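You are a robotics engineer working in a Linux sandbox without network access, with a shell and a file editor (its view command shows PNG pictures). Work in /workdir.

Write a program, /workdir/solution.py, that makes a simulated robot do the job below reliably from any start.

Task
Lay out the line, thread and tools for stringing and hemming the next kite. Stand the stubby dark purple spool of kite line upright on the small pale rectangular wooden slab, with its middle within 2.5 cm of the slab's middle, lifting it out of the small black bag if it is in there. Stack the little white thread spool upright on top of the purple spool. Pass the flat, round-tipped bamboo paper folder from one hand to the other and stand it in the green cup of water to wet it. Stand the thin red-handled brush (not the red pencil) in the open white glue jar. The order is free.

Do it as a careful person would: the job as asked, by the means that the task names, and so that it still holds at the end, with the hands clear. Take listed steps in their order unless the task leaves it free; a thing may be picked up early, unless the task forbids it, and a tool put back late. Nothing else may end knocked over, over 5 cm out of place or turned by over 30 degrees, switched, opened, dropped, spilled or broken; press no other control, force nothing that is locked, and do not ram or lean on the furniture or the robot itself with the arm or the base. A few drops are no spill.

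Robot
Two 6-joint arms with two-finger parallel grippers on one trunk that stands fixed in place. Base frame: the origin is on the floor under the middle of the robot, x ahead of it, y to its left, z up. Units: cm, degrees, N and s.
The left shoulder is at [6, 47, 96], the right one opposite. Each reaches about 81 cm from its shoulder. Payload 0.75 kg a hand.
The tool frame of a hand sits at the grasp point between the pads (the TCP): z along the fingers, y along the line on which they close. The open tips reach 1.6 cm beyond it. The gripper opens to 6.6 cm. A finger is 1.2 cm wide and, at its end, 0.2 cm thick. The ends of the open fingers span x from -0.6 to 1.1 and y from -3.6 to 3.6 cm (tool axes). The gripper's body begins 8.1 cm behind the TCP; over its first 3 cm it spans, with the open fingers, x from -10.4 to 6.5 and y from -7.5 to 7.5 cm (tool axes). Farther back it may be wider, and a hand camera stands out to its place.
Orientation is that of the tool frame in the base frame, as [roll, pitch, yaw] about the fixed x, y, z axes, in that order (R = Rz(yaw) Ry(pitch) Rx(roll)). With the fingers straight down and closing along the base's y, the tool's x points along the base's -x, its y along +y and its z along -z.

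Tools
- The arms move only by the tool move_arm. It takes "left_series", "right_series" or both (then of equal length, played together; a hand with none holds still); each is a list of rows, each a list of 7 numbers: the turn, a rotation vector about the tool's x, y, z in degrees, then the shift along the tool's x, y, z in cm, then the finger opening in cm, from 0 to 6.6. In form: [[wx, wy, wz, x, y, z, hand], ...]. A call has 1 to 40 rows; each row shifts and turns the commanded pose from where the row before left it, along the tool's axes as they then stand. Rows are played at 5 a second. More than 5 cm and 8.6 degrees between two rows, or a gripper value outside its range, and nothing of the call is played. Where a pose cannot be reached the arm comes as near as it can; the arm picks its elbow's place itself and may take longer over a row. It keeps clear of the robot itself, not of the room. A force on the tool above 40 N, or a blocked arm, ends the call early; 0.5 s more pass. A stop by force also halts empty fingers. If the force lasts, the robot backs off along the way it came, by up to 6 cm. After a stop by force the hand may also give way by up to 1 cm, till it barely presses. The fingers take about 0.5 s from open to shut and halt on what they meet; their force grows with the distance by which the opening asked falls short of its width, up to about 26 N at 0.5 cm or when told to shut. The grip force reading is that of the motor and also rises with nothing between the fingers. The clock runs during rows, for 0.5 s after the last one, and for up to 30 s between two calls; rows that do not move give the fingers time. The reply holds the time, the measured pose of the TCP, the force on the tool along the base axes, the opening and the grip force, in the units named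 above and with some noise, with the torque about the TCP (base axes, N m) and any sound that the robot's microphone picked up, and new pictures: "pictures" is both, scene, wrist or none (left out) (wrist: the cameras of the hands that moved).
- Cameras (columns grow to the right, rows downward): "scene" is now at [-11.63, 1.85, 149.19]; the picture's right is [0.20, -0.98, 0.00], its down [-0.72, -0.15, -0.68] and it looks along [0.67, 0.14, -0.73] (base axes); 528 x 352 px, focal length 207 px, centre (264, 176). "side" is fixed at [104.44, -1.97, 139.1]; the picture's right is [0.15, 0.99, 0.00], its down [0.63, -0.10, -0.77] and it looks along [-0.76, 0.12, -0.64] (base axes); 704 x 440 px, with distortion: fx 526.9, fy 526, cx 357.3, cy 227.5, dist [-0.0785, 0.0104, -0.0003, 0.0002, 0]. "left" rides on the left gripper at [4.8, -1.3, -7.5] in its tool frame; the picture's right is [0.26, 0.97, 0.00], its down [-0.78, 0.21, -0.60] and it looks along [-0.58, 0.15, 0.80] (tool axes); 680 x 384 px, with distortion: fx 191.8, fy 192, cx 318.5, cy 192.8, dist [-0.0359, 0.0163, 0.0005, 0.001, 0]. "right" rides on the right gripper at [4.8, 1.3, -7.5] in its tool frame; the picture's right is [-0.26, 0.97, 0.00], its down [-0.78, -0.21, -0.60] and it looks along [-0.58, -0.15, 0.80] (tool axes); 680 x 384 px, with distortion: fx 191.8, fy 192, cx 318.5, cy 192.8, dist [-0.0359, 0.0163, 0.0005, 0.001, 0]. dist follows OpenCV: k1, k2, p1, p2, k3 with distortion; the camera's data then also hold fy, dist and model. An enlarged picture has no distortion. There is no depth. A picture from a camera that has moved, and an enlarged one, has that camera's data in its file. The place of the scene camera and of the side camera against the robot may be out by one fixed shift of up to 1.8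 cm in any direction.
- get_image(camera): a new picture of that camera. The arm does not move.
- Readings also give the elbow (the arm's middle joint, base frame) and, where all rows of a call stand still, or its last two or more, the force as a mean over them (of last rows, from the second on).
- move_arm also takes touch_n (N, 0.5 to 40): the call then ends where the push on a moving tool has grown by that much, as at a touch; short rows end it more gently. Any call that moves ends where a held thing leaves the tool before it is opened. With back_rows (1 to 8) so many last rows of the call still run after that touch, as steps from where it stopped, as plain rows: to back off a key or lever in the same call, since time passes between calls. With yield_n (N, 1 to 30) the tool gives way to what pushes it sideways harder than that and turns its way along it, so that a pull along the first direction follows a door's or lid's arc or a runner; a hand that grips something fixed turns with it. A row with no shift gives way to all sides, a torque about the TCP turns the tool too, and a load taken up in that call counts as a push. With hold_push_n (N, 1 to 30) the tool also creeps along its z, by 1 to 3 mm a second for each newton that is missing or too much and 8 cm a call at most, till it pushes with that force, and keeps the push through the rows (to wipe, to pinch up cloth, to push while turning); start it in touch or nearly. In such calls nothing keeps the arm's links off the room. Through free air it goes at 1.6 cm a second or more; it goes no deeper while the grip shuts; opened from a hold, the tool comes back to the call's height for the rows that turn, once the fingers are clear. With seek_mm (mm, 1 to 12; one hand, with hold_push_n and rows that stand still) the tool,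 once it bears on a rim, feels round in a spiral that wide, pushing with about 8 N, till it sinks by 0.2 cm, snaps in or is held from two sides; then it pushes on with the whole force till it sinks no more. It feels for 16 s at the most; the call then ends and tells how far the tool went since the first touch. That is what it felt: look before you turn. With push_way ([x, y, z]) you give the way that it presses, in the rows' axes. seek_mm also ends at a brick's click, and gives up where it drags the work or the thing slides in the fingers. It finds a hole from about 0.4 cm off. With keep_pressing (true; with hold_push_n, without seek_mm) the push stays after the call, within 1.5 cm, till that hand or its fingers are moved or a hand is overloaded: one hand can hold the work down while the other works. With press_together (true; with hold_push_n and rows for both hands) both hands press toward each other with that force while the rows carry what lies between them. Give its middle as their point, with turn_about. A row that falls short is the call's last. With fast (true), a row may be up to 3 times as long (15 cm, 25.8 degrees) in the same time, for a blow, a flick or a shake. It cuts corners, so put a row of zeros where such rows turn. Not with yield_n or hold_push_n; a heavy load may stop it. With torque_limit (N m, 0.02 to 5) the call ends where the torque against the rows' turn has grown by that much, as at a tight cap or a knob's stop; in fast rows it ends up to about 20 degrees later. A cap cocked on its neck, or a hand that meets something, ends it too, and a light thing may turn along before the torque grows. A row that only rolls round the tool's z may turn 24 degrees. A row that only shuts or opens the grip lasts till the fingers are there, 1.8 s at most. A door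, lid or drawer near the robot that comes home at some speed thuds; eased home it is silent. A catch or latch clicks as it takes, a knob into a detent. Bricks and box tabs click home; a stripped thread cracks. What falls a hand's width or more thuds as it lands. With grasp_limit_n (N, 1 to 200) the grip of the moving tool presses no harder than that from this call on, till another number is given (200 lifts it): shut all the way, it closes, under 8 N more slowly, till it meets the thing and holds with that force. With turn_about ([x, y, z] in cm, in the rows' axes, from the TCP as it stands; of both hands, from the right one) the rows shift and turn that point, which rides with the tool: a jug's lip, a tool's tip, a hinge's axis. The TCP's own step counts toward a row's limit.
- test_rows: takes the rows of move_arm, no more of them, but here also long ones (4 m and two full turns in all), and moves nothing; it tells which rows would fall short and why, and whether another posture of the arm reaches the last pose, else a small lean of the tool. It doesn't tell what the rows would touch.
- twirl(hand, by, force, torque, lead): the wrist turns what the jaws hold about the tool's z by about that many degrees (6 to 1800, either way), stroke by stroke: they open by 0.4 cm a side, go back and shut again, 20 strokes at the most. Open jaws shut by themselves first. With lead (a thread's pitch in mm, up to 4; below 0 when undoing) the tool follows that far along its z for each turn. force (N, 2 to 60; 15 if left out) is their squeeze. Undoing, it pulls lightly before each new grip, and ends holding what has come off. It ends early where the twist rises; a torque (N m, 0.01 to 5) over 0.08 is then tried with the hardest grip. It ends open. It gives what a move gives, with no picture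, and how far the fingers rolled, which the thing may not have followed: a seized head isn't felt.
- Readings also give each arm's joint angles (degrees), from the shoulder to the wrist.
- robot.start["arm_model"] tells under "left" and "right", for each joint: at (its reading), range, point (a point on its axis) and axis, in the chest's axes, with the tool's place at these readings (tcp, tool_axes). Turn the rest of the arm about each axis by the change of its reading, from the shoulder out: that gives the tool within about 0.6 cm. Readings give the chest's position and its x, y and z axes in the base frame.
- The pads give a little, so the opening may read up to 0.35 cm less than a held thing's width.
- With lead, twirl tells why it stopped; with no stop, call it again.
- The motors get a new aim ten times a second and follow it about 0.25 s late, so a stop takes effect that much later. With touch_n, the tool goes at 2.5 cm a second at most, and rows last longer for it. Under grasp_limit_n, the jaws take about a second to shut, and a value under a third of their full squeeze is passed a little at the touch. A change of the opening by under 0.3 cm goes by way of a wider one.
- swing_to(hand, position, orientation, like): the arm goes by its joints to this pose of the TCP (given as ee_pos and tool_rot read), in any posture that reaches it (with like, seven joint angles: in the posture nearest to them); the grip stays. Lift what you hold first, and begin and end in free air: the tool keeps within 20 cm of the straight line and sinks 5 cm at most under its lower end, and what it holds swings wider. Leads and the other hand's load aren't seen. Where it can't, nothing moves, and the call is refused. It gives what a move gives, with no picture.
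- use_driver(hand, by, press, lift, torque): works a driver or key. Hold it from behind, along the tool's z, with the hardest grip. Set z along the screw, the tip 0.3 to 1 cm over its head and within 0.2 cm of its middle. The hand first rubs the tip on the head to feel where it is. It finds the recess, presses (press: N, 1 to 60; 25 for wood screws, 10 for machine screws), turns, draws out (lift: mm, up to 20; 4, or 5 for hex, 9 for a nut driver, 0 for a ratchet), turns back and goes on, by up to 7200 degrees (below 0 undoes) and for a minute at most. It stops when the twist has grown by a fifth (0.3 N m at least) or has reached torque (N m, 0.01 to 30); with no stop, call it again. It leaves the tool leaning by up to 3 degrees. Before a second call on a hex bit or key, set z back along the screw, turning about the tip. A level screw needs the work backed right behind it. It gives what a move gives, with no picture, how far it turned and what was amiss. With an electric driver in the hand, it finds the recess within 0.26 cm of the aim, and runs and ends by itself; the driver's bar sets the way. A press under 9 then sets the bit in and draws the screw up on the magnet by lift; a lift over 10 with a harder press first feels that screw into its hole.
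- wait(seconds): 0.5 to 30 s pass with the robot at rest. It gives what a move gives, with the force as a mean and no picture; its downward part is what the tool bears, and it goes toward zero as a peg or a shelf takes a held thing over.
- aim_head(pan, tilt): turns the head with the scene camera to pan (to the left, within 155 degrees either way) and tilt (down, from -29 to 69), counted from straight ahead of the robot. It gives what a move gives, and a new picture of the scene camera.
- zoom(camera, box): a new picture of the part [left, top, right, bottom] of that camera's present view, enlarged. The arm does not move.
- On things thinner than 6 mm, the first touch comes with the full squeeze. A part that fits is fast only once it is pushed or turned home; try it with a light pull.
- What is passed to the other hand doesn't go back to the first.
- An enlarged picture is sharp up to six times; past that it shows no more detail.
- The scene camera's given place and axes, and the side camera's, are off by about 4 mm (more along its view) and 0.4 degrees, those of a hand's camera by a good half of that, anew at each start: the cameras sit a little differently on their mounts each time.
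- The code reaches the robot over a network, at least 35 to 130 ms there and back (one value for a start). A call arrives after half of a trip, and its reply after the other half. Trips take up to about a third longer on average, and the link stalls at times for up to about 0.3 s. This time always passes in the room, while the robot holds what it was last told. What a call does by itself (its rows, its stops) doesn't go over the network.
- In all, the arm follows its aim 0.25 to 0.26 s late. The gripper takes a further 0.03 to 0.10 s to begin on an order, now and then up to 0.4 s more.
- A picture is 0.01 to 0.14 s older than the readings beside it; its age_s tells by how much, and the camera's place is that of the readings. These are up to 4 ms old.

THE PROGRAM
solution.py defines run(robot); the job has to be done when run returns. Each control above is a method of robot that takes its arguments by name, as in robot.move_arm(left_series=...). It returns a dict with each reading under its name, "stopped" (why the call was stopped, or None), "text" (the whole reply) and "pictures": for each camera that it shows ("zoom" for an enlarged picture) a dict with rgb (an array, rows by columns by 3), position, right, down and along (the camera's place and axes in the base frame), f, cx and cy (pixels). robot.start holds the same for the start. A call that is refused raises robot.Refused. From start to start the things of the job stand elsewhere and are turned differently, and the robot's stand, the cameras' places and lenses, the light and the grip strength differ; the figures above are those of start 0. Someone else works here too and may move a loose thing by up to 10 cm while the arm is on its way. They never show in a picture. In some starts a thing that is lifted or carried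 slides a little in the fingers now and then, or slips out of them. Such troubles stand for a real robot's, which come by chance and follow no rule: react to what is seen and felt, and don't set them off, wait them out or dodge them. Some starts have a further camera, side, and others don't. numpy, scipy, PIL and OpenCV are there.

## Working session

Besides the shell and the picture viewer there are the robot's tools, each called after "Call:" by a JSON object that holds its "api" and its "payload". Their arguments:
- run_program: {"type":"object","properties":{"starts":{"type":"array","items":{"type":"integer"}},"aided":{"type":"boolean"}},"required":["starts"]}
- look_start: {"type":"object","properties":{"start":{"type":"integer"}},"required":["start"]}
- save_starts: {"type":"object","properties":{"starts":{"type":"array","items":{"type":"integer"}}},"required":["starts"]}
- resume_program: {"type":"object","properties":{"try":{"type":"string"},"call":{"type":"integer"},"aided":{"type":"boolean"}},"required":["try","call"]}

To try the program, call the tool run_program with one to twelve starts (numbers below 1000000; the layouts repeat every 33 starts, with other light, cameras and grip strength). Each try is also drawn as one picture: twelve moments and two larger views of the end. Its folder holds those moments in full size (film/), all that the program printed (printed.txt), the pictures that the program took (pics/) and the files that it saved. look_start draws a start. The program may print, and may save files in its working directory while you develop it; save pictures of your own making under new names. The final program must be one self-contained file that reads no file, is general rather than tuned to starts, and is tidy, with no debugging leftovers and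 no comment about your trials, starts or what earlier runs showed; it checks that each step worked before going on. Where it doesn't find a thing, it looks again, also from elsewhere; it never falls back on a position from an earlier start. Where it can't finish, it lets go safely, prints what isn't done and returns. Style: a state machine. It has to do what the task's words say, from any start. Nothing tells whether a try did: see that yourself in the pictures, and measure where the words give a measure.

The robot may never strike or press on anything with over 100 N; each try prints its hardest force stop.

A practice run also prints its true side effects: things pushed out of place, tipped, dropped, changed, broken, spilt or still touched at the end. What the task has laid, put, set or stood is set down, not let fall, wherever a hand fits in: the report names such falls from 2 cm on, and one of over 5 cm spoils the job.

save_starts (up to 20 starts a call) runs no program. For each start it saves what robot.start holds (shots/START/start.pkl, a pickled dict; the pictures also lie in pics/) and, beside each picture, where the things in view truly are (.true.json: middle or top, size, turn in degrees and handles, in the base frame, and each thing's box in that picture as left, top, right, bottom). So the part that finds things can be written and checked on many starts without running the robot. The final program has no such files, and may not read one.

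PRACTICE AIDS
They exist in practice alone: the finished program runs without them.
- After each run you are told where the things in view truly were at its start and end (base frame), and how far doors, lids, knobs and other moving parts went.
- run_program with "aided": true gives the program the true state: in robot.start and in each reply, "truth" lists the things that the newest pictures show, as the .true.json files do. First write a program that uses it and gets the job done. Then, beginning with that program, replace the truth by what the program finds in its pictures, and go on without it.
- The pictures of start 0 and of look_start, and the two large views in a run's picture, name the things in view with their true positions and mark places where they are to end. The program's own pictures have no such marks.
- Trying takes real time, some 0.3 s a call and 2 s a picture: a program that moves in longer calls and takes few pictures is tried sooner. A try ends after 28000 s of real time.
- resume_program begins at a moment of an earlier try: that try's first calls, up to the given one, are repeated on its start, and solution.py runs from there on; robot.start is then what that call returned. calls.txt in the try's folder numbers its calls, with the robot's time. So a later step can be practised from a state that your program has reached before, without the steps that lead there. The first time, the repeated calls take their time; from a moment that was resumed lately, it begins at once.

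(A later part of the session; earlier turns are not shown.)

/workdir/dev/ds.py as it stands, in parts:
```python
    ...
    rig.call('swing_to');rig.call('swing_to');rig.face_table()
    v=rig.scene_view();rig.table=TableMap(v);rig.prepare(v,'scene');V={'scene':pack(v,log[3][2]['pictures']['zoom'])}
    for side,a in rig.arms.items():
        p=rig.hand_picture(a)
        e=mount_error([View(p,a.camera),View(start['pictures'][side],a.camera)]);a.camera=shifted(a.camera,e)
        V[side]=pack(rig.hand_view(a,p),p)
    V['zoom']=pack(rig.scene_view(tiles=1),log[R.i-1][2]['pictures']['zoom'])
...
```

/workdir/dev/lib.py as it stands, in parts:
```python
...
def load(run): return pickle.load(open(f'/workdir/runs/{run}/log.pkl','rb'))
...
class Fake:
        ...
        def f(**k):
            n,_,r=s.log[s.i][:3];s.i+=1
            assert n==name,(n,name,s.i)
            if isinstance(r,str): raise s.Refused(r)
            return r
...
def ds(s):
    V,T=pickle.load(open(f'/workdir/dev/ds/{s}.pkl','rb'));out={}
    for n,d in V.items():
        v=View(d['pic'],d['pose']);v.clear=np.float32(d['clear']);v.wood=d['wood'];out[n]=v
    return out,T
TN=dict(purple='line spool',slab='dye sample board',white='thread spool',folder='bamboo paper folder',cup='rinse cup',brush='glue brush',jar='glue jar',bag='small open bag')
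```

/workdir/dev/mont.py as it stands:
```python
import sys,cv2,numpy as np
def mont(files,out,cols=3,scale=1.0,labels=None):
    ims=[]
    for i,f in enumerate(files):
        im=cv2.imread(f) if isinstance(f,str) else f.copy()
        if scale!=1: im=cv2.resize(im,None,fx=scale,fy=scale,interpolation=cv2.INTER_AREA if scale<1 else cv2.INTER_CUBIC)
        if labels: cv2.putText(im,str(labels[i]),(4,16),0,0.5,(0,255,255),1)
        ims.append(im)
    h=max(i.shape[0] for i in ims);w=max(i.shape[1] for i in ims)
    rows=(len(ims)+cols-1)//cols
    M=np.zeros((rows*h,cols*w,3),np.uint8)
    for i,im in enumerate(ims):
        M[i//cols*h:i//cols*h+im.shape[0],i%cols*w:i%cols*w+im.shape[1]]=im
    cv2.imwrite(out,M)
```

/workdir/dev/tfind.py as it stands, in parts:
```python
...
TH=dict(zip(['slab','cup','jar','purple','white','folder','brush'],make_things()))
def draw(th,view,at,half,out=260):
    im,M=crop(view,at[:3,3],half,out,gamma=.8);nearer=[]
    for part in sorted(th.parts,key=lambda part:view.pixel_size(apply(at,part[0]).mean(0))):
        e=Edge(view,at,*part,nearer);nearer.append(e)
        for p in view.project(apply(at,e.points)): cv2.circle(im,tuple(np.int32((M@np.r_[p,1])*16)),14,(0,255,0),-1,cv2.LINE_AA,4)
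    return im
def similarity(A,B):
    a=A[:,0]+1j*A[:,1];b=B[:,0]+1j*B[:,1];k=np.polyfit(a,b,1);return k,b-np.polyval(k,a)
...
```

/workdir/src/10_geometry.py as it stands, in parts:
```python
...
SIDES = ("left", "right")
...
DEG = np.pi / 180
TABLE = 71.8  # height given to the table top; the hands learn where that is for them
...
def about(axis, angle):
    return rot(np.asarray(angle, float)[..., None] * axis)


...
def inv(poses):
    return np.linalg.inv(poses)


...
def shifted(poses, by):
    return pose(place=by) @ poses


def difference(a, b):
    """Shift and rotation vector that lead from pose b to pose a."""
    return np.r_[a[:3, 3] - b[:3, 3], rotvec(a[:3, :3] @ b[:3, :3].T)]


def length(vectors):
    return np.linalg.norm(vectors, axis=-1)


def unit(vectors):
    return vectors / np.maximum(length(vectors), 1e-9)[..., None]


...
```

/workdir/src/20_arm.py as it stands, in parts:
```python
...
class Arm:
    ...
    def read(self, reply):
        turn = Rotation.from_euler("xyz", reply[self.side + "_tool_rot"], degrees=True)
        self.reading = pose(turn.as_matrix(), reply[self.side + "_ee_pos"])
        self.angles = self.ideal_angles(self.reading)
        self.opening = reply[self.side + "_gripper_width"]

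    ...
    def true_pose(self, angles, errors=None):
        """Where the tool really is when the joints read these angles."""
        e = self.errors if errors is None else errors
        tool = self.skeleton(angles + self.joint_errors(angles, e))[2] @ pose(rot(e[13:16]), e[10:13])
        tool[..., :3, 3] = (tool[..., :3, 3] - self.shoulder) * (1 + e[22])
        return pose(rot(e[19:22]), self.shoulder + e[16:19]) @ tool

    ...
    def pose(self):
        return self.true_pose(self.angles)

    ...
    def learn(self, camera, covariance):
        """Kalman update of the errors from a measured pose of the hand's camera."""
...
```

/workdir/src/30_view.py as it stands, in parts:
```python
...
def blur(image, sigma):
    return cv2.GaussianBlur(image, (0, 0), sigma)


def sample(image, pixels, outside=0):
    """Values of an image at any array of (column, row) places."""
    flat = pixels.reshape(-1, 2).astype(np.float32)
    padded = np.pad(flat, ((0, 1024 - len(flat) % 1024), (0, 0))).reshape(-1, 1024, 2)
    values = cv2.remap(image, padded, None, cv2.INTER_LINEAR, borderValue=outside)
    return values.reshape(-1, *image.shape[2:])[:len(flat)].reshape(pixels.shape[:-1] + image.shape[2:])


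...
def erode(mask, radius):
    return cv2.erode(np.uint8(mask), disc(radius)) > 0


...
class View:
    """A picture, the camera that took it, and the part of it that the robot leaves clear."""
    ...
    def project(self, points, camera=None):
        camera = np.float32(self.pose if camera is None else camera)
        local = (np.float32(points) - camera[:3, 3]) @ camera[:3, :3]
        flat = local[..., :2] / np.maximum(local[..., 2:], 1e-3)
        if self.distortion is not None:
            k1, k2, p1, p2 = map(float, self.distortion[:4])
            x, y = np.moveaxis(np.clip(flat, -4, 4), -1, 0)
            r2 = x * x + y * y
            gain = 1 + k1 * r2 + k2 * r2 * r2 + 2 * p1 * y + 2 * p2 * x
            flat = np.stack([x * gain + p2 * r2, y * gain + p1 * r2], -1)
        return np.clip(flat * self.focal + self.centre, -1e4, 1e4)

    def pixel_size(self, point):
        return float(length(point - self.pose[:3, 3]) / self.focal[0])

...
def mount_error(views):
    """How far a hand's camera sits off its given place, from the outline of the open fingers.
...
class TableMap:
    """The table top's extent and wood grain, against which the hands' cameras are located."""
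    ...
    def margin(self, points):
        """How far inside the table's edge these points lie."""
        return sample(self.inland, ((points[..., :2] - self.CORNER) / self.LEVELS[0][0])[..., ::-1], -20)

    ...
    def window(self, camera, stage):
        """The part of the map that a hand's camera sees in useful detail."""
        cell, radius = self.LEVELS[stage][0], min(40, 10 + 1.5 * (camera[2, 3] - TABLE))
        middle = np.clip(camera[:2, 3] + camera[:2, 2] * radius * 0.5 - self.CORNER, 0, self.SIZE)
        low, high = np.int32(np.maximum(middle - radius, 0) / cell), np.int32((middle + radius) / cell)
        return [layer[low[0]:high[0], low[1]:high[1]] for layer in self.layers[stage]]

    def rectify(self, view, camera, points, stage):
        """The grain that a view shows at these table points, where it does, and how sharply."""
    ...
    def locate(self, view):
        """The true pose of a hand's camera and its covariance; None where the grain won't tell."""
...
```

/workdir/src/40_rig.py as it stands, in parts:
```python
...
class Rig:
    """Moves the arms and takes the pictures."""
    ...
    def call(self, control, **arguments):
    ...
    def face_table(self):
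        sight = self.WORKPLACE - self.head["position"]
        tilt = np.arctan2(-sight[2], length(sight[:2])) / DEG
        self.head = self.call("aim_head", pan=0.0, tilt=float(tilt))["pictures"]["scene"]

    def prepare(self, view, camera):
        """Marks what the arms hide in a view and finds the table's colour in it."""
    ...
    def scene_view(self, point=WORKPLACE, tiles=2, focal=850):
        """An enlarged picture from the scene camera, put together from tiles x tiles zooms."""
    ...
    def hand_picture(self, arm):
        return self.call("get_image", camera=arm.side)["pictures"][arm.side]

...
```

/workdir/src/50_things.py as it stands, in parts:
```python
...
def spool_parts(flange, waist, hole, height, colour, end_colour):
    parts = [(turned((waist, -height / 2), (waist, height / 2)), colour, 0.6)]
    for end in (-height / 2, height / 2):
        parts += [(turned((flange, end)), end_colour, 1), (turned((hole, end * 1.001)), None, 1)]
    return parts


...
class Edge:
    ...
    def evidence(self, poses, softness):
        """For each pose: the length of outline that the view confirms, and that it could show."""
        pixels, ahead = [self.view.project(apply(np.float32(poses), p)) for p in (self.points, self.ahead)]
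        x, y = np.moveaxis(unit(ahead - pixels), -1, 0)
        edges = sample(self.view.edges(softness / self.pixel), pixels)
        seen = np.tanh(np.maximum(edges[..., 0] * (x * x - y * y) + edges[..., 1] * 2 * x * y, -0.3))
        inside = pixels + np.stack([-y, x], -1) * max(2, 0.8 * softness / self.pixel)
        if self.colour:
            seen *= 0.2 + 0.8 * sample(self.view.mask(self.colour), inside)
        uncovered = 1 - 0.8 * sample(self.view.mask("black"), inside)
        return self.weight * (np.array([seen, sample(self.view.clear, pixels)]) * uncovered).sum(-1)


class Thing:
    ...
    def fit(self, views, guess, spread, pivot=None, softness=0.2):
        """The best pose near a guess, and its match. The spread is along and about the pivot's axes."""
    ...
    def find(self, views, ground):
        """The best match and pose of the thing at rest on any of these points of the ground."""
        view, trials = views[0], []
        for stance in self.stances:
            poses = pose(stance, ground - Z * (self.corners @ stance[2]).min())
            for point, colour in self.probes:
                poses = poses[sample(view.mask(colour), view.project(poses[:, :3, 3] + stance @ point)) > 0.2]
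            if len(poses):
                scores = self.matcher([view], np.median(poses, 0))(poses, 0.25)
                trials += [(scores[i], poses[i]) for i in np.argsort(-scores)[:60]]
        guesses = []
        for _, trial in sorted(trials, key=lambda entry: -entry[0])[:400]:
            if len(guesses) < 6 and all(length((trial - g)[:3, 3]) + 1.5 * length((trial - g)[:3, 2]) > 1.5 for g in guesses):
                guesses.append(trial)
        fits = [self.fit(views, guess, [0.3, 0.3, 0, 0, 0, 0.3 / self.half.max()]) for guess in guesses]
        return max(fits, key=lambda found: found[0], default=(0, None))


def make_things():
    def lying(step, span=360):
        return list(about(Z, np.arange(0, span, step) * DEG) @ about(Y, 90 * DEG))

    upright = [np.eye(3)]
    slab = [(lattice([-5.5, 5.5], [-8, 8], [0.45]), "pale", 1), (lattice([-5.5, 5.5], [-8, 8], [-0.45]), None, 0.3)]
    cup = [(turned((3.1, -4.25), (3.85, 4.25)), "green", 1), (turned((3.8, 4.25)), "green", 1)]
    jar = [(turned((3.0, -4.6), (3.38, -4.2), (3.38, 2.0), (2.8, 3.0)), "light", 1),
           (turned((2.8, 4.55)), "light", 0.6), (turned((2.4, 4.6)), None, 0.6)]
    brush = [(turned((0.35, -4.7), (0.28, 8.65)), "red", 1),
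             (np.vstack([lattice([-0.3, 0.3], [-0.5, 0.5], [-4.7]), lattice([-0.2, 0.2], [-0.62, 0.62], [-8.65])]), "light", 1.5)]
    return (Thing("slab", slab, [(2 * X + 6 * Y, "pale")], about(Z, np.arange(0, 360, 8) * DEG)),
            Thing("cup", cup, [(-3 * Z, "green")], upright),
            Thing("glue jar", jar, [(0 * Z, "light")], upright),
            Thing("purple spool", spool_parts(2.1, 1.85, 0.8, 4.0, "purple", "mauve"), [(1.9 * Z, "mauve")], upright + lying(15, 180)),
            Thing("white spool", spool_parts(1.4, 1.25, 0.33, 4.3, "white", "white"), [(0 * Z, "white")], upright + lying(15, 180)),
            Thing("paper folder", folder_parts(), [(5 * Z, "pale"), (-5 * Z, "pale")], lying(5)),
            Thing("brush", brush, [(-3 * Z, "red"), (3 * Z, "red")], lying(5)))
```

```bash
cd /workdir && python3 - <<'E'
p='src/30_view.py';s=open(p).read()
a=s.index('        local = (np.float32(points) - camera');b=s.index('    def pixel_size')
s=s[:a]+'''        x, y, depth = camera[:3, :3].T @ np.float32(points).reshape(-1, 3).T + inv(camera)[:3, 3:]
        depth = np.maximum(depth, 1e-3)
        x, y = np.clip(x / depth, -4, 4), np.clip(y / depth, -4, 4)
        if self.distortion is not None:
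            k1, k2, p1, p2 = map(float, self.distortion[:4])
            r2 = x * x + y * y
            gain = 1 + k1 * r2 + k2 * r2 * r2 + 2 * p1 * y + 2 * p2 * x
            x, y = x * gain + p2 * r2, y * gain + p1 * r2
        pixels = [value * focal + centre for value, focal, centre in zip((x, y), self.focal, self.centre)]
        return np.stack(pixels, -1).reshape(np.shape(points)[:-1] + (2,))

'''+s[b:]
open(p,'w').write(s)
p='src/50_things.py';s=open(p).read()
a=s.index('        x, y = np.moveaxis(unit(ahead');b=s.index('        uncovered =')
s=s[:a]+'''        x, y = np.moveaxis(ahead - pixels, -1, 0) / (np.hypot(*np.moveaxis(ahead - pixels, -1, 0)) + 1e-6)
        edges = sample(self.view.edges(softness / self.pixel), pixels)
        seen = np.tanh(np.maximum(edges[..., 0] * (x * x - y * y) + edges[..., 1] * 2 * x * y, -0.3))
        inward = np.stack([-y, x], -1) * max(2, 0.8 * softness / self.pixel)
        inside = pixels + inward
        if self.colour:
            mask = self.view.mask(self.colour)
            runs_on = sample(mask, pixels - inward) * np.clip(1 - 2 * seen, 0, 1)
            seen = (seen - 0.6 * runs_on) * (0.2 + 0.8 * sample(mask, inside))
'''+s[b:]
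s=s.replace('''            poses = pose(stance, ground - Z * (self.corners @ stance[2]).min())
            for point, colour in self.probes:
                poses = poses[sample(view.mask(colour), view.project(poses[:, :3, 3] + stance @ point)) > 0.2]
            if len(poses):
''','''            places = ground - Z * (self.corners @ stance[2]).min()
            for point, colour in self.probes:
                places = places[sample(view.mask(colour), view.project(places + stance @ point)) > 0.2]
            if len(places):
                poses = pose(stance, places)
''')
s=s.replace('[(2 * X + 6 * Y, "pale")], about(Z, np.arange(0, 360, 8) * DEG)','[(4 * X + 6 * Y, "pale"), (-4 * X, "pale")], about(Z, np.arange(0, 360, 8) * DEG)')
s=s.replace('None, 1)]\n    return parts','None, 1.6)]\n    return parts')
open(p,'w').write(s)
p='dev/ds.py';s=open(p).read()
s=s.replace("rig.prepare(v,'scene');V=","""rig.prepare(v,'scene')
    slab=make_things()[0];g=rig.table.layers[0][0].reshape(-1,3);m,at=slab.find([v],g[rig.table.margin(g)>0]);sight=v.pose[:3,3]-at[:3,3]
    rig.head_error=Z*(slab.fit([v],at,[.1,.1,3,0,0,0],pose(np.c_[X,Y,sight/sight[2]]),.1)[1][2,3]-at[2,3]+.2)
    v.pose=shifted(v.pose,-rig.head_error);rig.table=TableMap(v)
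    V=""")
open(p,'w').write(s)
E
python3 dev/ds.py; cat > /tmp/t.py <<'E'
__name__='x';exec(open('/workdir/dev/tfind.py').read())
tt={};G={};ims=[];lab=[]
for s in range(99,110):
    V,T=ds(s);tm=TableMap(V['scene']);g=tm.layers[0][0].reshape(-1,3);g=g[tm.margin(g)>0];o=[]
    vs=[V[n] for n in('scene','left','right')];R={}
    for n,th in TH.items():
        t=time.time();R[n]=th.find(vs,g);tt[n]=tt.get(n,0)+time.time()-t
    N=[n for n in TH if n!='purple'];k,_=similarity(np.array([T[TN[n]]['centre'] for n in N]),np.array([R[n][1][:3,3] for n in N]));P={}
    for n,th in TH.items():
        c=T[TN[n]]['centre'];z=np.polyval(k,c[0]+1j*c[1]);m,at=R[n];P[n]=pose(at[:3,:3],[z.real,z.imag,at[2,3]])
        m2,a2=th.find(vs,g[length((g-P[n][:3,3])[:,:2])>th.half.max()*1.5+1]) if n in('purple','white','folder') else (0,0)
        o.append('%s %.2f/%.2f(%.1f)'%(n[:3],m,m2,length((at-P[n])[:2,3])))
        if n=='purple' and m2>.27: ims.append(draw(th,vs[0],a2,6));lab.append('%d %.2f'%(s,m2))
        if n=='purple' and m<.5: ims+=[draw(th,v,at,6) for v in(vs[0],vs[2])];lab+=['%d true %.2f'%(s,m)]*2
    print(s,'%.3f'%abs(k[0]),*o);G[s]=P,k
print({n:round(t/11,2) for n,t in tt.items()});pickle.dump(G,open('/workdir/dev/ds/G.pkl','wb'));mont(ims,'/tmp/a.png',6,labels=lab)
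E
python3 /tmp/t.py
```

```text
99 purple 0.53/0.9 slab 0.37/1.0 white 0.16/0.5 folder 0.10/0.1 brush 0.64/0.9 cup 0.10/0.2 jar 0.07/0.1
100 purple 0.07/0.1 slab 0.20/0.2 white 0.11/0.1 folder 0.05/0.1 brush 0.49/0.4 cup 0.05/0.0 jar 0.13/0.1
101 purple 0.25/0.1 slab 0.27/0.3 white 0.08/0.1 folder 0.13/0.1 brush 0.24/0.3 cup 0.12/0.2 jar 0.05/0.1
102 purple 0.21/0.6 slab 0.03/0.1 white 0.15/0.6 folder 0.05/0.3 brush 0.34/0.1 cup 0.05/0.1 jar 0.07/0.1
103 purple 0.51/0.2 slab 0.11/0.6 white 0.02/0.1 folder 0.11/0.1 brush 0.23/0.2 cup 0.08/0.2 jar 0.17/0.1
104 purple 0.52/0.5 slab 0.52/0.8 white 0.06/0.2 folder 0.01/0.1 brush 0.72/0.6 cup 0.08/0.2 jar 0.15/0.1
105 purple 0.28/0.6 slab 0.11/0.2 white 0.09/0.1 folder 0.07/0.1 brush 0.25/0.2 cup 0.09/0.0 jar 0.06/0.1
106 purple 1.39/1.4 slab 0.39/0.4 white 0.11/0.2 folder 0.07/0.1 brush 0.42/0.7 cup 0.11/0.1 jar 0.07/0.1
107 purple 0.15/0.7 slab 0.06/0.3 white 0.04/0.2 folder 0.36/0.5 brush 0.37/0.3 cup 0.08/0.1 jar 0.17/0.2
108 purple 1.41/1.4 slab 1.08/1.3 white 0.24/0.2 folder 0.18/0.1 brush 0.55/0.2 cup 0.13/0.2 jar 0.05/0.1
109 purple 0.40/0.2 slab 0.38/0.1 white 0.12/0.1 folder 0.09/0.1 brush 0.26/0.3 cup 0.07/0.2 jar 0.06/0.0
99 0.998 sla 0.92/0.00(0.0) cup 0.75/0.00(0.1) jar 0.61/0.00(0.0) pur 0.57/0.40(0.1) whi 0.85/0.22(0.1) fol 0.80/0.47(0.1) bru 0.78/0.00(0.0)
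100 1.001 sla 0.92/0.00(0.0) cup 0.79/0.00(0.1) jar 0.71/0.00(0.1) pur 0.74/0.30(0.1) whi 0.83/0.21(0.0) fol 0.81/0.49(0.0) bru 0.79/0.00(0.1)
101 1.001 sla 0.93/0.00(0.1) cup 0.80/0.00(0.1) jar 0.68/0.00(0.0) pur 0.62/0.33(0.0) whi 0.87/0.16(0.1) fol 0.85/0.46(0.1) bru 0.80/0.00(0.1)
102 1.001 sla 0.92/0.00(0.1) cup 0.79/0.00(0.0) jar 0.71/0.00(0.1) pur 0.76/0.28(0.1) whi 0.84/0.16(0.0) fol 0.84/0.49(0.0) bru 0.78/0.00(0.1)
103 0.999 sla 0.93/0.00(0.0) cup 0.81/0.00(0.1) jar 0.74/0.00(0.0) pur 0.33/0.21(0.0) whi 0.82/0.17(0.1) fol 0.80/0.46(0.0) bru 0.80/0.00(0.0)
104 0.999 sla 0.92/0.00(0.0) cup 0.73/0.00(0.0) jar 0.71/0.00(0.1) pur 0.72/0.18(0.1) whi 0.87/0.22(0.0) fol 0.83/0.46(0.0) bru 0.82/0.00(0.1)
105 1.000 sla 0.94/0.00(0.1) cup 0.81/0.00(0.0) jar 0.76/0.00(0.0) pur 0.67/0.30(0.1) whi 0.85/0.25(0.0) fol 0.87/0.34(0.0) bru 0.72/0.00(0.0)
106 0.995 sla 0.87/0.00(0.1) cup 0.82/0.00(0.1) jar 0.77/0.00(0.1) pur 0.31/0.31(79.1) whi 0.78/0.27(0.1) fol 0.83/0.37(0.1) bru 0.74/0.00(0.1)
107 1.002 sla 0.91/0.00(0.0) cup 0.83/0.00(0.1) jar 0.72/0.00(0.0) pur 0.65/0.38(0.1) whi 0.81/0.25(0.1) fol 0.81/0.35(0.1) bru 0.74/0.00(0.2)
108 1.000 sla 0.94/0.00(0.1) cup 0.77/0.00(0.0) jar 0.71/0.00(0.1) pur 0.62/0.28(0.1) whi 0.83/0.21(0.0) fol 0.80/0.45(0.1) bru 0.80/0.00(0.0)
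109 0.998 sla 0.92/0.00(0.0) cup 0.81/0.00(0.0) jar 0.66/0.00(0.1) pur 0.68/0.29(0.1) whi 0.80/0.29(0.0) fol 0.81/0.49(0.0) bru 0.84/0.00(0.0)
{'slab': 1.97, 'cup': 0.25, 'jar': 0.59, 'purple': 1.1, 'white': 0.8, 'folder': 3.09, 'brush': 0.48}
```

View /tmp/a.png

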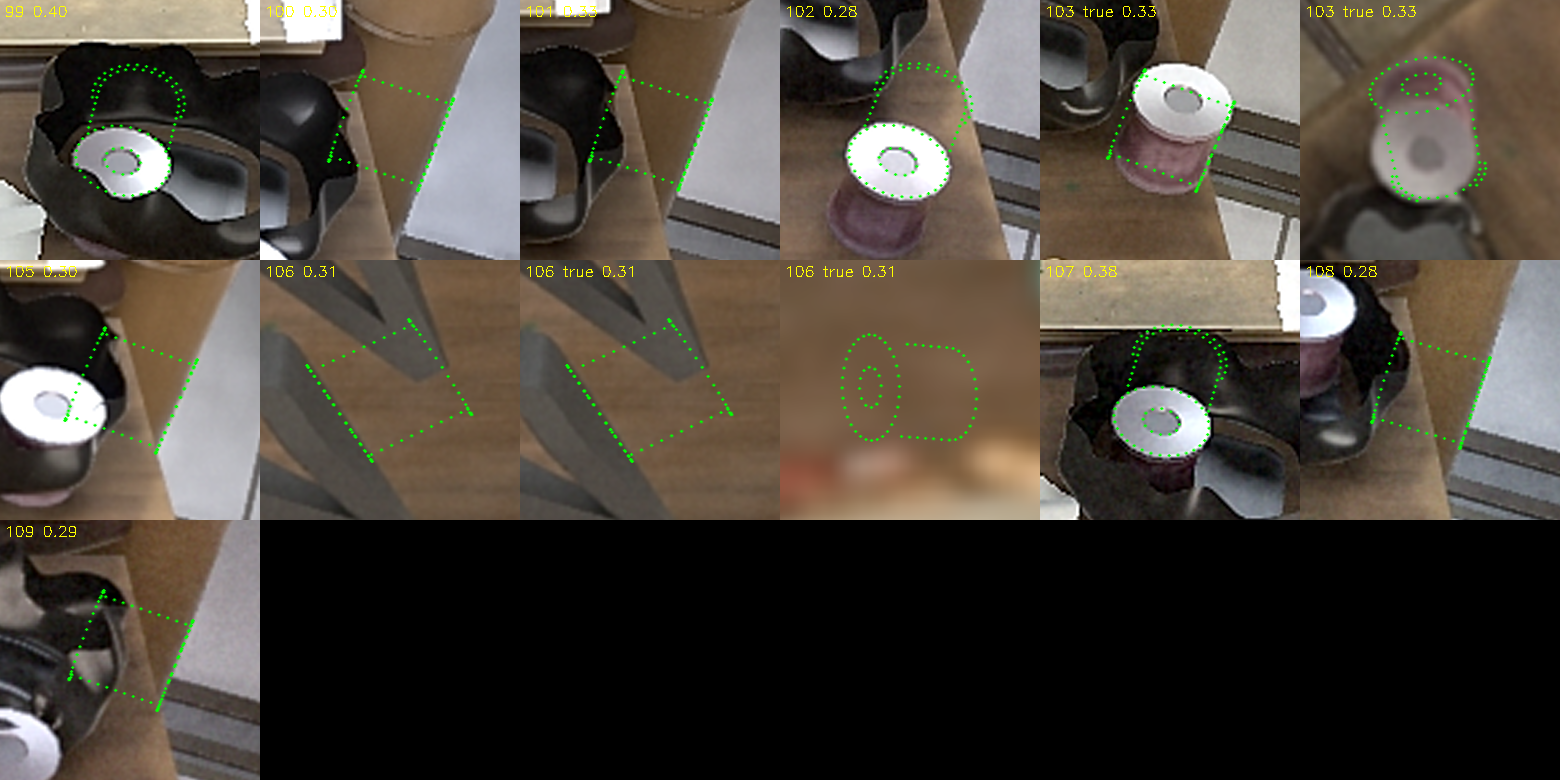

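```bash
cd /workdir && python3 - <<'E'
exec(open('/workdir/dev/lib.py').read())
D={}
for s in range(99,110):
    start,log,ex=load(f'006_start{s}');last={}
    for side,c,a,lead in ex:
        if side in last:
            for j in range(6): D.setdefault((side,j),[]).append((s,(c-a)[j]/DEG,(a-last[side])[j]/DEG,a[1],a[1]+a[2]))
        else: D.setdefault((side,'swing'),[]).append((c-a)/DEG)
        last[side]=a
for side in SIDES:
    print(side,'swing',np.mean(D[side,'swing'],0),np.std(D[side,'swing'],0))
    for j in range(6):
        d=np.array(D[side,j]);print(side,j,'pct',np.percentile(d[:,1],[2,25,50,75,98]))
d=np.array(D['right',1]);e=np.array(D['right',2])
for s in range(99,110):print(s,d[d[:,0]==s,1],e[e[:,0]==s,1])
E
cat > /tmp/reg.py <<'E'
exec(open('/workdir/dev/lib.py').read())
from scipy.optimize import least_squares
al=TableMap.align;info={}
def align(self,view,camera,stage):
    r=al(self,view,camera,stage)
    if stage==1 and r[2] is not None:
        p,k,m=self.window(r[1],1);_,w,_,wt=self.rectify(view,r[1],p,1);info['m']=r[0];info['a']=wt[erode(w&m,1)].sum()*.04
    return r
TableMap.align=align
for run in sys.argv[1:]:
    start,log,ex=load(run);R=Fake(start,log);rig=Rig(R)
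    rig.call('swing_to');rig.call('swing_to');rig.face_table()
    v=rig.scene_view();rig.table=TableMap(v);rig.prepare(v,'scene');M={'left':[],'right':[]};first=set()
    while R.i<len(log):
        n,k,r=log[R.i]
        if n!='get_image':
            try: rig.call(n)
            except Setback: pass
            continue
        a=rig.arms[k['camera']];p=rig.hand_picture(a)
        if a.side not in first: first.add(a.side);a.camera=shifted(a.camera,mount_error([View(p,a.camera),View(start['pictures'][a.side],a.camera)]))
        w=rig.prepare(View(p,a.pose@a.camera),a.side);loc=rig.table.locate(w)
        if loc:
            M[a.side].append((R.i,a.angles,*loc,info['m'],info['a'],a.pose[2,3]-TABLE))
            if info['a']>150:a.learn(*loc)
        else: print(run,R.i,'none h%.1f'%(a.pose[2,3]-TABLE))
    for side,ms in M.items():
        a=rig.arms[side];good=[m for m in ms if m[5]>150]
        res=lambda e,m:difference(m[2]@inv(a.camera),a.true_pose(m[1],e))
        e=least_squares(lambda e:np.r_[np.concatenate([res(e,m)/np.r_[[.07]*3,[.15*DEG]*3] for m in good]),e/a.ERROR_SPREAD],a.errors,loss='soft_l1',x_scale=a.ERROR_SPREAD,max_nfev=10).x
        for m in ms:
            d=res(e,m);sd=np.sqrt(np.diag(m[3]))
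            print(run,side,m[0],'h %.1f match %.2f area %4d err %.2f cm %.2f deg sd %.2f %.2f'%(m[6],m[4],m[5],length(d[:3]),length(d[3:])/DEG,length(sd[:3]),length(sd[3:])/DEG))
E
python3 /tmp/reg.py $(ls runs | grep '^00[56]') > /tmp/reg.txt; wc -l /tmp/reg.txt; grep -c none /tmp/reg.txt; awk '$11>0.22||$13>0.5' /tmp/reg.txt | sort -k9 -n | cut -c5- | awk 'NR%2==0||NR>24'; echo; grep -v none /tmp/reg.txt | awk '{b=($9<50)?0:($9<100)?1:($9<150)?2:($9<300)?3:4; n[b]++; e[b]+=$11; r[b]+=$13; m[b]+=$7; s[b]+=$17} END{for(b=0;b<5;b++)print b,n[b],e[b]/n[b],r[b]/n[b],m[b]/n[b],s[b]/n[b]}'
```

```text
left swing [ 0.23 -1.70  0.16 -0.40 -0.25  0.34] [ 0.08  0.09  0.13  0.10  0.14  0.18]
left 0 pct [-0.31 -0.17  0.04  0.18  0.37]
left 1 pct [-2.65 -0.95 -0.32 -0.22 -0.05]
left 2 pct [-1.25 -0.79 -0.16  0.13  0.47]
left 3 pct [-0.26 -0.09 -0.01  0.06  0.20]
left 4 pct [-0.58 -0.26 -0.08  0.24  0.66]
left 5 pct [-0.36 -0.23 -0.03  0.10  0.42]
right swing [-0.17 -1.88  0.15  0.38 -0.31 -0.26] [ 0.15  0.13  0.10  0.09  0.12  0.13]
right 0 pct [-0.35 -0.09  0.03  0.15  0.25]
right 1 pct [-2.01 -0.58 -0.33 -0.16 -0.01]
right 2 pct [-1.13 -0.48 -0.10  0.11  0.47]
right 3 pct [-0.83 -0.09  0.00  0.17  0.46]
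right 4 pct [-0.80 -0.27 -0.12  0.15  0.47]
right 5 pct [-0.47 -0.15 -0.00  0.19  1.06]
99 [-0.58 -0.77 -0.54 -0.07 -1.83] [ 0.32  0.94  0.09 -0.12  0.11]
100 [-0.23 -0.13 -0.23 -0.16 -1.84] [-0.22 -0.21 -0.03 -0.04 -0.66]
101 [-0.52 -0.16 -0.15 -0.18 -2.00] [ 0.22 -0.41 -0.34  0.08 -0.05]
102 [-0.05 -0.02 -0.06 -1.72] [-0.11  0.28 -0.09 -1.13]
103 [ 0.05 -0.33 -0.42 -1.91] [-0.78 -0.47  0.46 -0.76]
104 [-0.14 -0.38 -0.34 -1.62] [-0.10  0.06 -0.01 -0.83]
105 [-0.13 -0.29 -0.21 -0.30 -1.88] [-0.47 -0.03  0.26  0.25  0.02]
106 [-0.42 -0.47 -0.57 -0.33 -1.79] [-0.48  0.12 -0.40  0.13 -0.50]
107 [-0.26 -0.37 -2.14] [-0.86  0.29 -0.65]
108 [-0.09 -0.25 -0.48 -0.21 -1.81] [-0.49 -0.51  0.27  0.36 -1.19]
109 [-0.11 -0.20 -0.47 -0.08 -1.69] [-0.18 -0.27  0.04 -0.05 -0.73]
175 /tmp/reg.txt
1
start35 left 23 h 1.5 match 0.61 area   52 err 2.45 cm 4.33 deg sd 0.22 0.80
start101 right 12 h 12.6 match 0.90 area   73 err 0.24 cm 0.35 deg sd 0.31 0.73
start107 right 14 h 12.0 match 0.76 area   79 err 0.62 cm 2.42 deg sd 0.36 0.95
start99 right 12 h 13.2 match 0.84 area   97 err 0.85 cm 5.33 deg sd 0.28 0.75
start2 left 19 h 1.7 match 0.67 area  102 err 0.10 cm 0.61 deg sd 0.13 0.44
start2 left 25 h 1.6 match 0.67 area  102 err 0.08 cm 0.52 deg sd 0.13 0.44
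start35 left 41 h 1.4 match 0.73 area  112 err 0.14 cm 0.93 deg sd 0.17 0.75
start35 left 39 h 1.5 match 0.74 area  114 err 0.16 cm 0.87 deg sd 0.16 0.71
start35 right 62 h 1.4 match 0.73 area  114 err 0.23 cm 1.40 deg sd 0.14 0.36
start103 right 12 h 13.8 match 0.83 area  115 err 0.57 cm 2.09 deg sd 0.44 1.12
start35 right 58 h 1.6 match 0.74 area  119 err 0.21 cm 1.17 deg sd 0.13 0.33
start35 right 56 h 1.8 match 0.75 area  123 err 0.14 cm 1.16 deg sd 0.12 0.31
start102 right 12 h 13.0 match 0.74 area  124 err 0.15 cm 0.62 deg sd 0.43 1.09
start102 right 14 h 13.0 match 0.74 area  124 err 0.19 cm 0.79 deg sd 0.43 1.10
start35 right 54 h 2.0 match 0.75 area  126 err 0.22 cm 1.44 deg sd 0.12 0.30
start2 left 41 h 1.6 match 0.71 area  127 err 0.11 cm 0.88 deg sd 0.14 0.59
start2 left 43 h 1.6 match 0.71 area  127 err 0.12 cm 0.79 deg sd 0.14 0.60
start2 left 39 h 1.6 match 0.71 area  128 err 0.13 cm 0.85 deg sd 0.14 0.59
start2 left 37 h 1.8 match 0.73 area  133 err 0.12 cm 0.66 deg sd 0.13 0.54
start2 left 35 h 2.0 match 0.74 area  137 err 0.15 cm 0.56 deg sd 0.11 0.47
start35 right 52 h 2.3 match 0.75 area  138 err 0.19 cm 1.12 deg sd 0.11 0.28
start106 right 12 h 9.9 match 0.90 area  138 err 0.42 cm 0.24 deg sd 0.10 0.23
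start104 right 12 h 12.6 match 0.79 area  139 err 0.11 cm 0.96 deg sd 0.18 0.42
start105 right 12 h 12.6 match 0.90 area  140 err 0.37 cm 1.47 deg sd 0.28 0.76
start2 right 74 h 1.7 match 0.80 area  146 err 0.16 cm 1.10 deg sd 0.12 0.45
start2 right 76 h 1.7 match 0.81 area  146 err 0.15 cm 1.04 deg sd 0.12 0.44
start2 right 78 h 1.7 match 0.81 area  146 err 0.12 cm 0.98 deg sd 0.12 0.45
start2 right 80 h 1.7 match 0.80 area  146 err 0.14 cm 0.99 deg sd 0.12 0.45
start2 right 72 h 1.8 match 0.80 area  147 err 0.15 cm 1.13 deg sd 0.13 0.46
start2 right 70 h 2.2 match 0.79 area  150 err 0.19 cm 1.23 deg sd 0.13 0.49
start100 right 18 h 9.7 match 0.83 area  169 err 0.15 cm 0.67 deg sd 0.13 0.33
start2 right 68 h 5.5 match 0.81 area  179 err 0.16 cm 0.75 deg sd 0.15 0.47
start2 left 45 h 5.0 match 0.77 area  183 err 0.07 cm 0.56 deg sd 0.10 0.32
start35 right 64 h 4.7 match 0.82 area  196 err 0.30 cm 1.01 deg sd 0.08 0.21
start2 right 66 h 10.4 match 0.84 area  198 err 0.32 cm 1.26 deg sd 0.13 0.32
start35 right 66 h 10.3 match 0.83 area  204 err 0.28 cm 1.98 deg sd 0.13 0.31
start35 right 50 h 5.3 match 0.82 area  217 err 0.25 cm 1.13 deg sd 0.08 0.20
start35 right 48 h 9.5 match 0.88 area  286 err 0.11 cm 1.19 deg sd 0.07 0.16
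start35 right 9 h 26.9 match 0.83 area  289 err 0.13 cm 0.65 deg sd 0.15 0.20
start102 right 16 h 13.5 match 0.90 area  473 err 0.03 cm 0.55 deg sd 0.05 0.09

0 1 2.54 4.39 0.63 0.86
1 9 0.862222 2.48889 0.755556 0.847778
2 42 0.160714 0.795952 0.74881 0.507381
3 62 0.0814516 0.320161 0.828387 0.273065
4 60 0.0413333 0.108333 0.884667 0.103667
```

```bash
cd /workdir && sed -e 's/^            print(run,side,m\[0\].*/            a.errors=e;q=a.angles_for(m[2]@inv(a.camera))-a.angles_for(a.true_pose(m[1]));ld=a.joint_errors(m[1],np.r_[[0]*6,[1]*4]);(m[6]>4.5 and print(side[0],m[0],"a%4d"%m[5],q\/DEG,"load",ld[3:5],"ang",np.int32(m[1]\/DEG)))/' /tmp/reg.py > /tmp/reg2.py; python3 /tmp/reg2.py 005_start35 005_start2
```

```text
005_start35 17 none h2.0
l 8 a 585 [ 0.02  0.10 -0.05 -0.01  0.03  0.13] load [-0.39 -0.03] ang [  5 -86 103 -25  71  88]
l 11 a 287 [ 0.05 -0.00  0.05 -0.08 -0.11  0.10] load [ 0.01 -0.01] ang [-42 -54  93   1  51  18]
l 13 a 175 [-0.15 -0.05 -0.05  0.27  0.17 -0.30] load [ 0.01 -0.01] ang [-42 -48  95   1  43  18]
l 27 a 168 [-0.16 -0.04 -0.10  0.36  0.23 -0.43] load [ 0.01 -0.02] ang [-42 -47  94   1  44  18]
l 29 a 398 [ 0.14 -0.19  0.31 -0.09 -0.24  0.16] load [ 0.11 -0.41] ang [-45 -40  71   7  83  13]
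l 31 a 186 [ 0.03  0.09 -0.09 -0.04  0.00 -0.10] load [ 0.10 -0.42] ang [-45 -34  71   7  77  12]
l 45 a 172 [ 0.00  0.05 -0.06 -0.06  0.07 -0.03] load [ 0.10 -0.43] ang [-45 -33  71   7  77  12]
r 9 a 289 [-0.05 -0.18  0.51  0.20 -0.80 -0.60] load [ 0.39  0.00] ang [  2 -77  94  25  70 -84]
r 48 a 286 [-0.06 -0.74  1.22  0.12 -1.59 -0.45] load [-0.01 -0.04] ang [ 50 -55  96   0  51   2]
r 50 a 217 [-0.17 -0.92  1.31  0.34 -1.42 -0.69] load [-0.01 -0.05] ang [ 50 -49  96  -1  45   3]
r 64 a 196 [-0.16 -0.94  1.11  0.39 -1.08 -0.65] load [-0.01 -0.05] ang [ 50 -48  96  -1  44   3]
r 66 a 204 [-0.41 -1.63  2.25  0.42 -2.35 -1.00] load [-0.02 -0.45] ang [ 50 -40  72  -1  85   3]
r 68 a 181 [-0.05  0.46 -0.53 -0.01  0.37 -0.15] load [-0.01 -0.46] ang [ 50 -35  72  -1  79   3]
r 82 a 177 [-0.09  0.52 -0.70  0.06  0.60 -0.20] load [-0.02 -0.46] ang [ 50 -34  72  -1  79   3]
l 8 a 568 [ 0.05  0.01  0.02 -0.03 -0.04  0.08] load [-0.39 -0.02] ang [  5 -86 104 -25  71  88]
l 11 a 283 [-0.04 -0.03 -0.01  0.04  0.09 -0.07] load [ 0.01 -0.01] ang [-44 -52  90   1  51  15]
l 13 a 197 [ 0.06 -0.03  0.10 -0.09 -0.15  0.17] load [ 0.01 -0.01] ang [-44 -46  92   1  45  16]
l 27 a 190 [ 0.03 -0.09  0.15 -0.05 -0.15  0.19] load [ 0.01 -0.01] ang [-44 -46  92   1  44  16]
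l 29 a 356 [ 0.01 -0.25  0.31  0.04 -0.33  0.08] load [ 0.10 -0.41] ang [-47 -38  68   6  84  12]
l 31 a 190 [-0.04  0.25 -0.37  0.04  0.37 -0.24] load [ 0.10 -0.42] ang [-47 -32  68   6  78  11]
l 45 a 183 [-0.04  0.46 -0.73 -0.04  0.77 -0.26] load [ 0.10 -0.42] ang [-47 -32  69   6  78  11]
r 9 a 291 [ 0.00  0.02  0.02  0.02 -0.07 -0.04] load [ 0.39 -0.00] ang [  2 -77  94  25  71 -84]
r 48 a 283 [ 0.07 -0.20  0.31 -0.12 -0.29  0.12] load [-0.01 -0.04] ang [ 50 -55  96   0  51   2]
r 50 a 193 [ 0.10 -0.05  0.06 -0.01 -0.03  0.07] load [-0.02 -0.04] ang [ 50 -49  97  -2  43   3]
r 64 a 176 [-0.03 -0.24  0.33  0.12 -0.23 -0.27] load [-0.02 -0.05] ang [ 50 -48  97  -2  43   3]
r 66 a 198 [-0.30 -1.27  1.70  0.16 -1.55 -0.66] load [-0.02 -0.45] ang [ 50 -41  74  -1  83   3]
r 68 a 179 [ 0.11  0.72 -0.95 -0.22  0.86  0.40] load [-0.02 -0.44] ang [ 50 -35  74  -1  77   3]
r 82 a 164 [-0.10  0.18 -0.28  0.03  0.27  0.03] load [-0.02 -0.46] ang [ 50 -35  75  -1  77   2]
```

```bash
cd /workdir && python3 - <<'E'
s=open('/tmp/reg.py').read()
s=s.replace("a.pose[2,3]-TABLE))\n            if info","a.pose[2,3]-TABLE,w))\n            if info")
s=s[:s.index("        for m in ms:\n            d=res")]+'''        for m in ms:
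            if (run,m[0]) in WANT:
                for cam in(m[2],a.true_pose(m[1],e)@a.camera):
                    p,k,mp=rig.table.window(m[2],1);seen,w,_,wt=rig.table.rectify(m[7],cam,p,1);u=w&mp
                    ims.append(cv2.resize(np.uint8(np.clip(np.dstack([k,seen,k])*60+128,0,255))[::-1,::-1],None,fx=2,fy=2));lab.append('%.2f'%((wt*k*seen)[u].sum()/np.sqrt((wt*k*k)[u].sum()*(wt*seen*seen)[u].sum())))
                ims.append(bgr(m[7].rgb*(.5+.5*m[7].clear[...,None])));lab.append(run)
mont(ims,'/tmp/a.png',3,labels=lab)
'''
s=s.replace("for run in sys.argv[1:]:","ims=[];lab=[];WANT=[('005_start35',66),('006_start99',12)]\nfor run,_ in WANT:")
exec(s)
E
```

```text
005_start35 17 none h2.0
```

View /tmp/a.png

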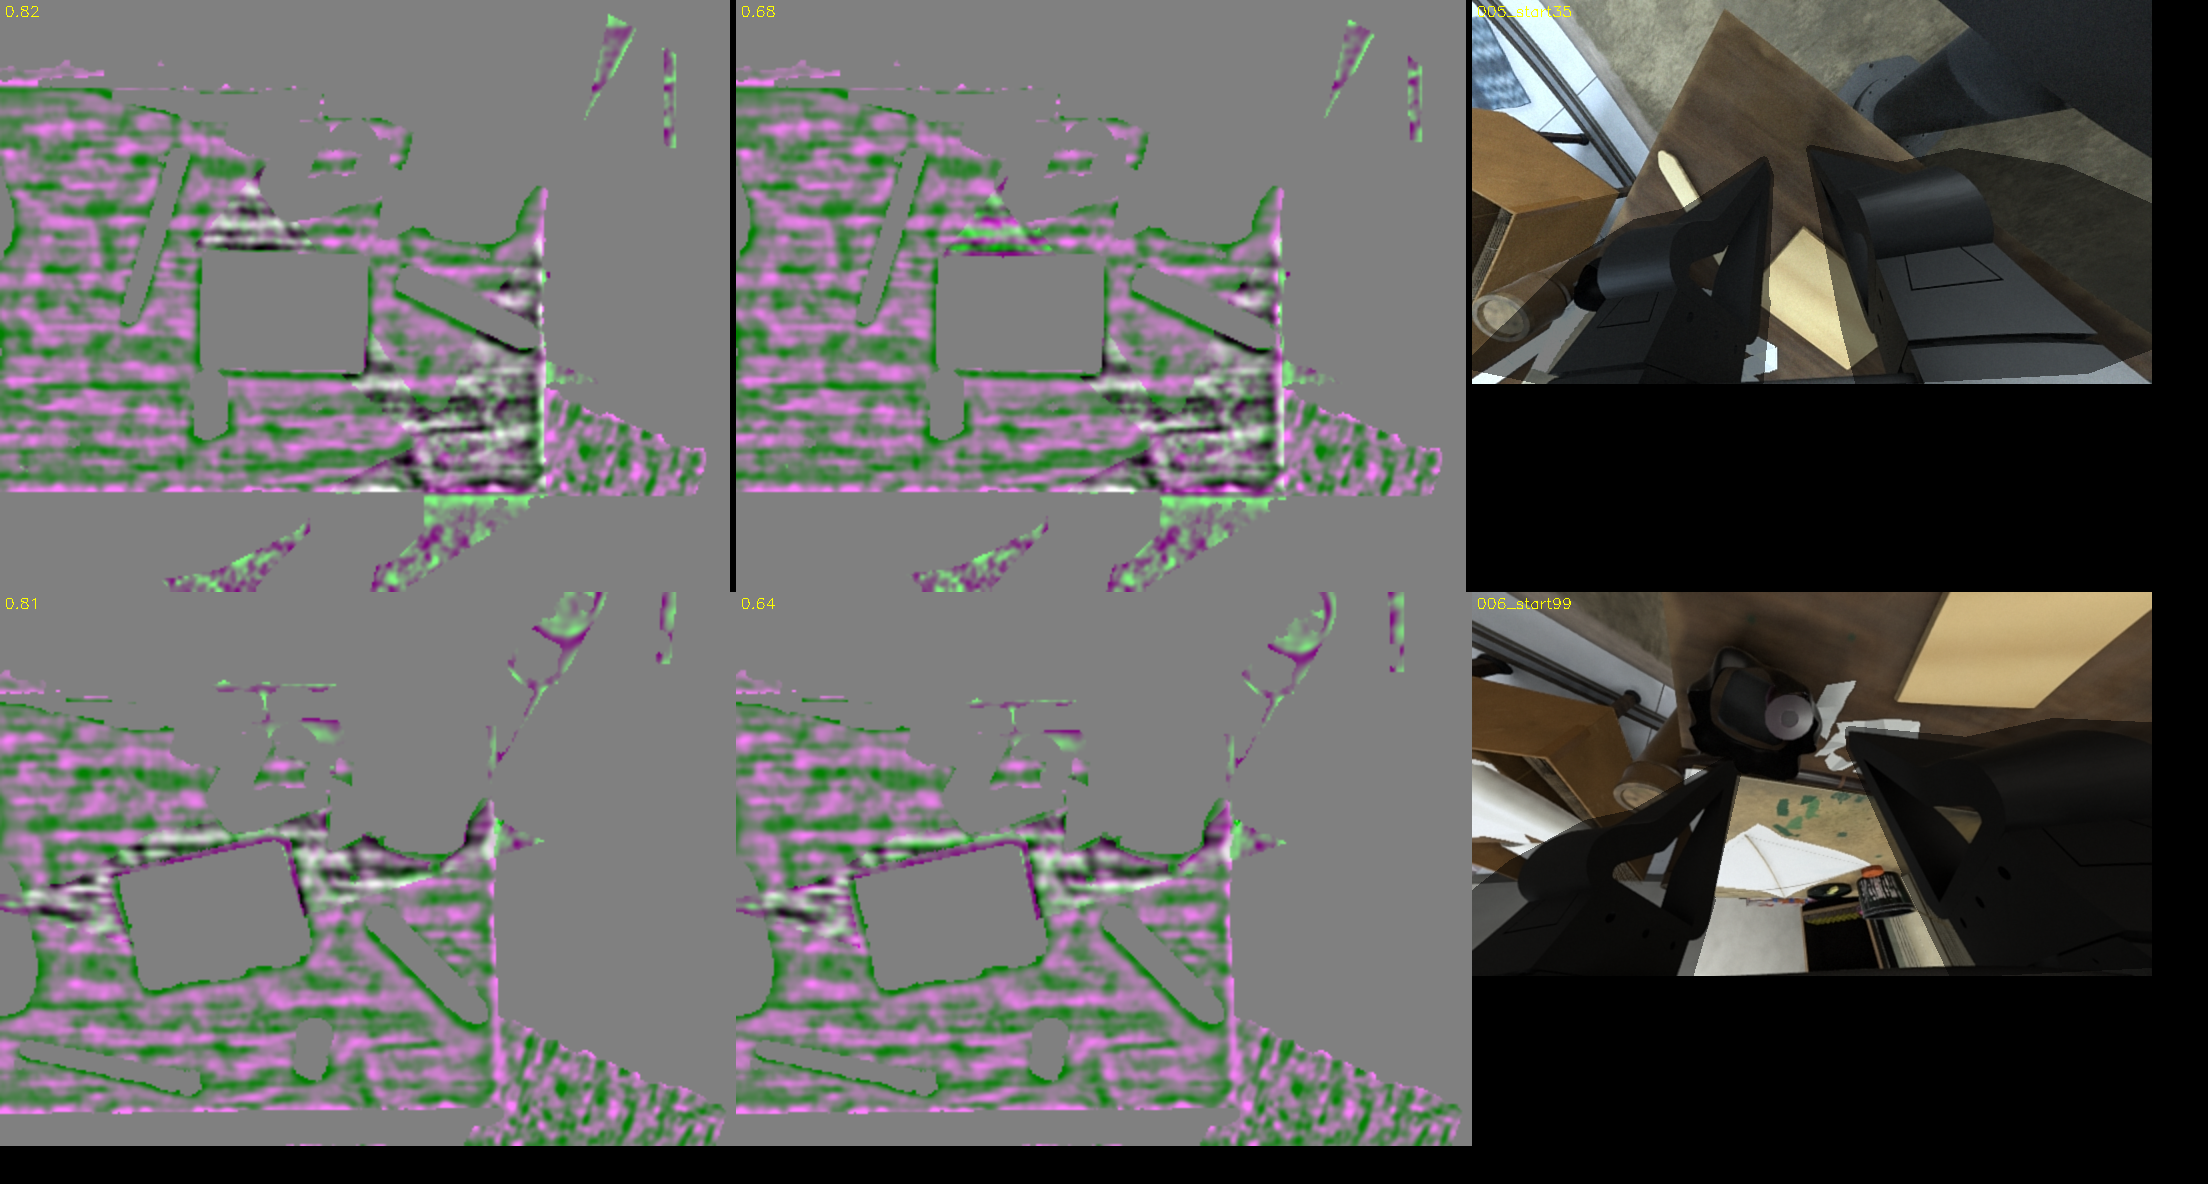

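```bash
cd /workdir && python3 - <<'E'
exec(open('/workdir/dev/lib.py').read())
ims=[]
for s in(99,100,103,106):
    V,T=ds(s);v=V['scene'];tm=TableMap(v);p=tm.layers[0][0];c=sample(blur(v.colour,2),v.project(p))-v.wood
    for i,k in((0,200),(1,400),(2,1500)):
        ims.append(cv2.applyColorMap(np.uint8(np.clip(c[::-1,::-1,i]*k+128,0,255)),cv2.COLORMAP_JET))
mont(ims,'/tmp/a.png',3,1.5)
E
```

```text
(no output)
```

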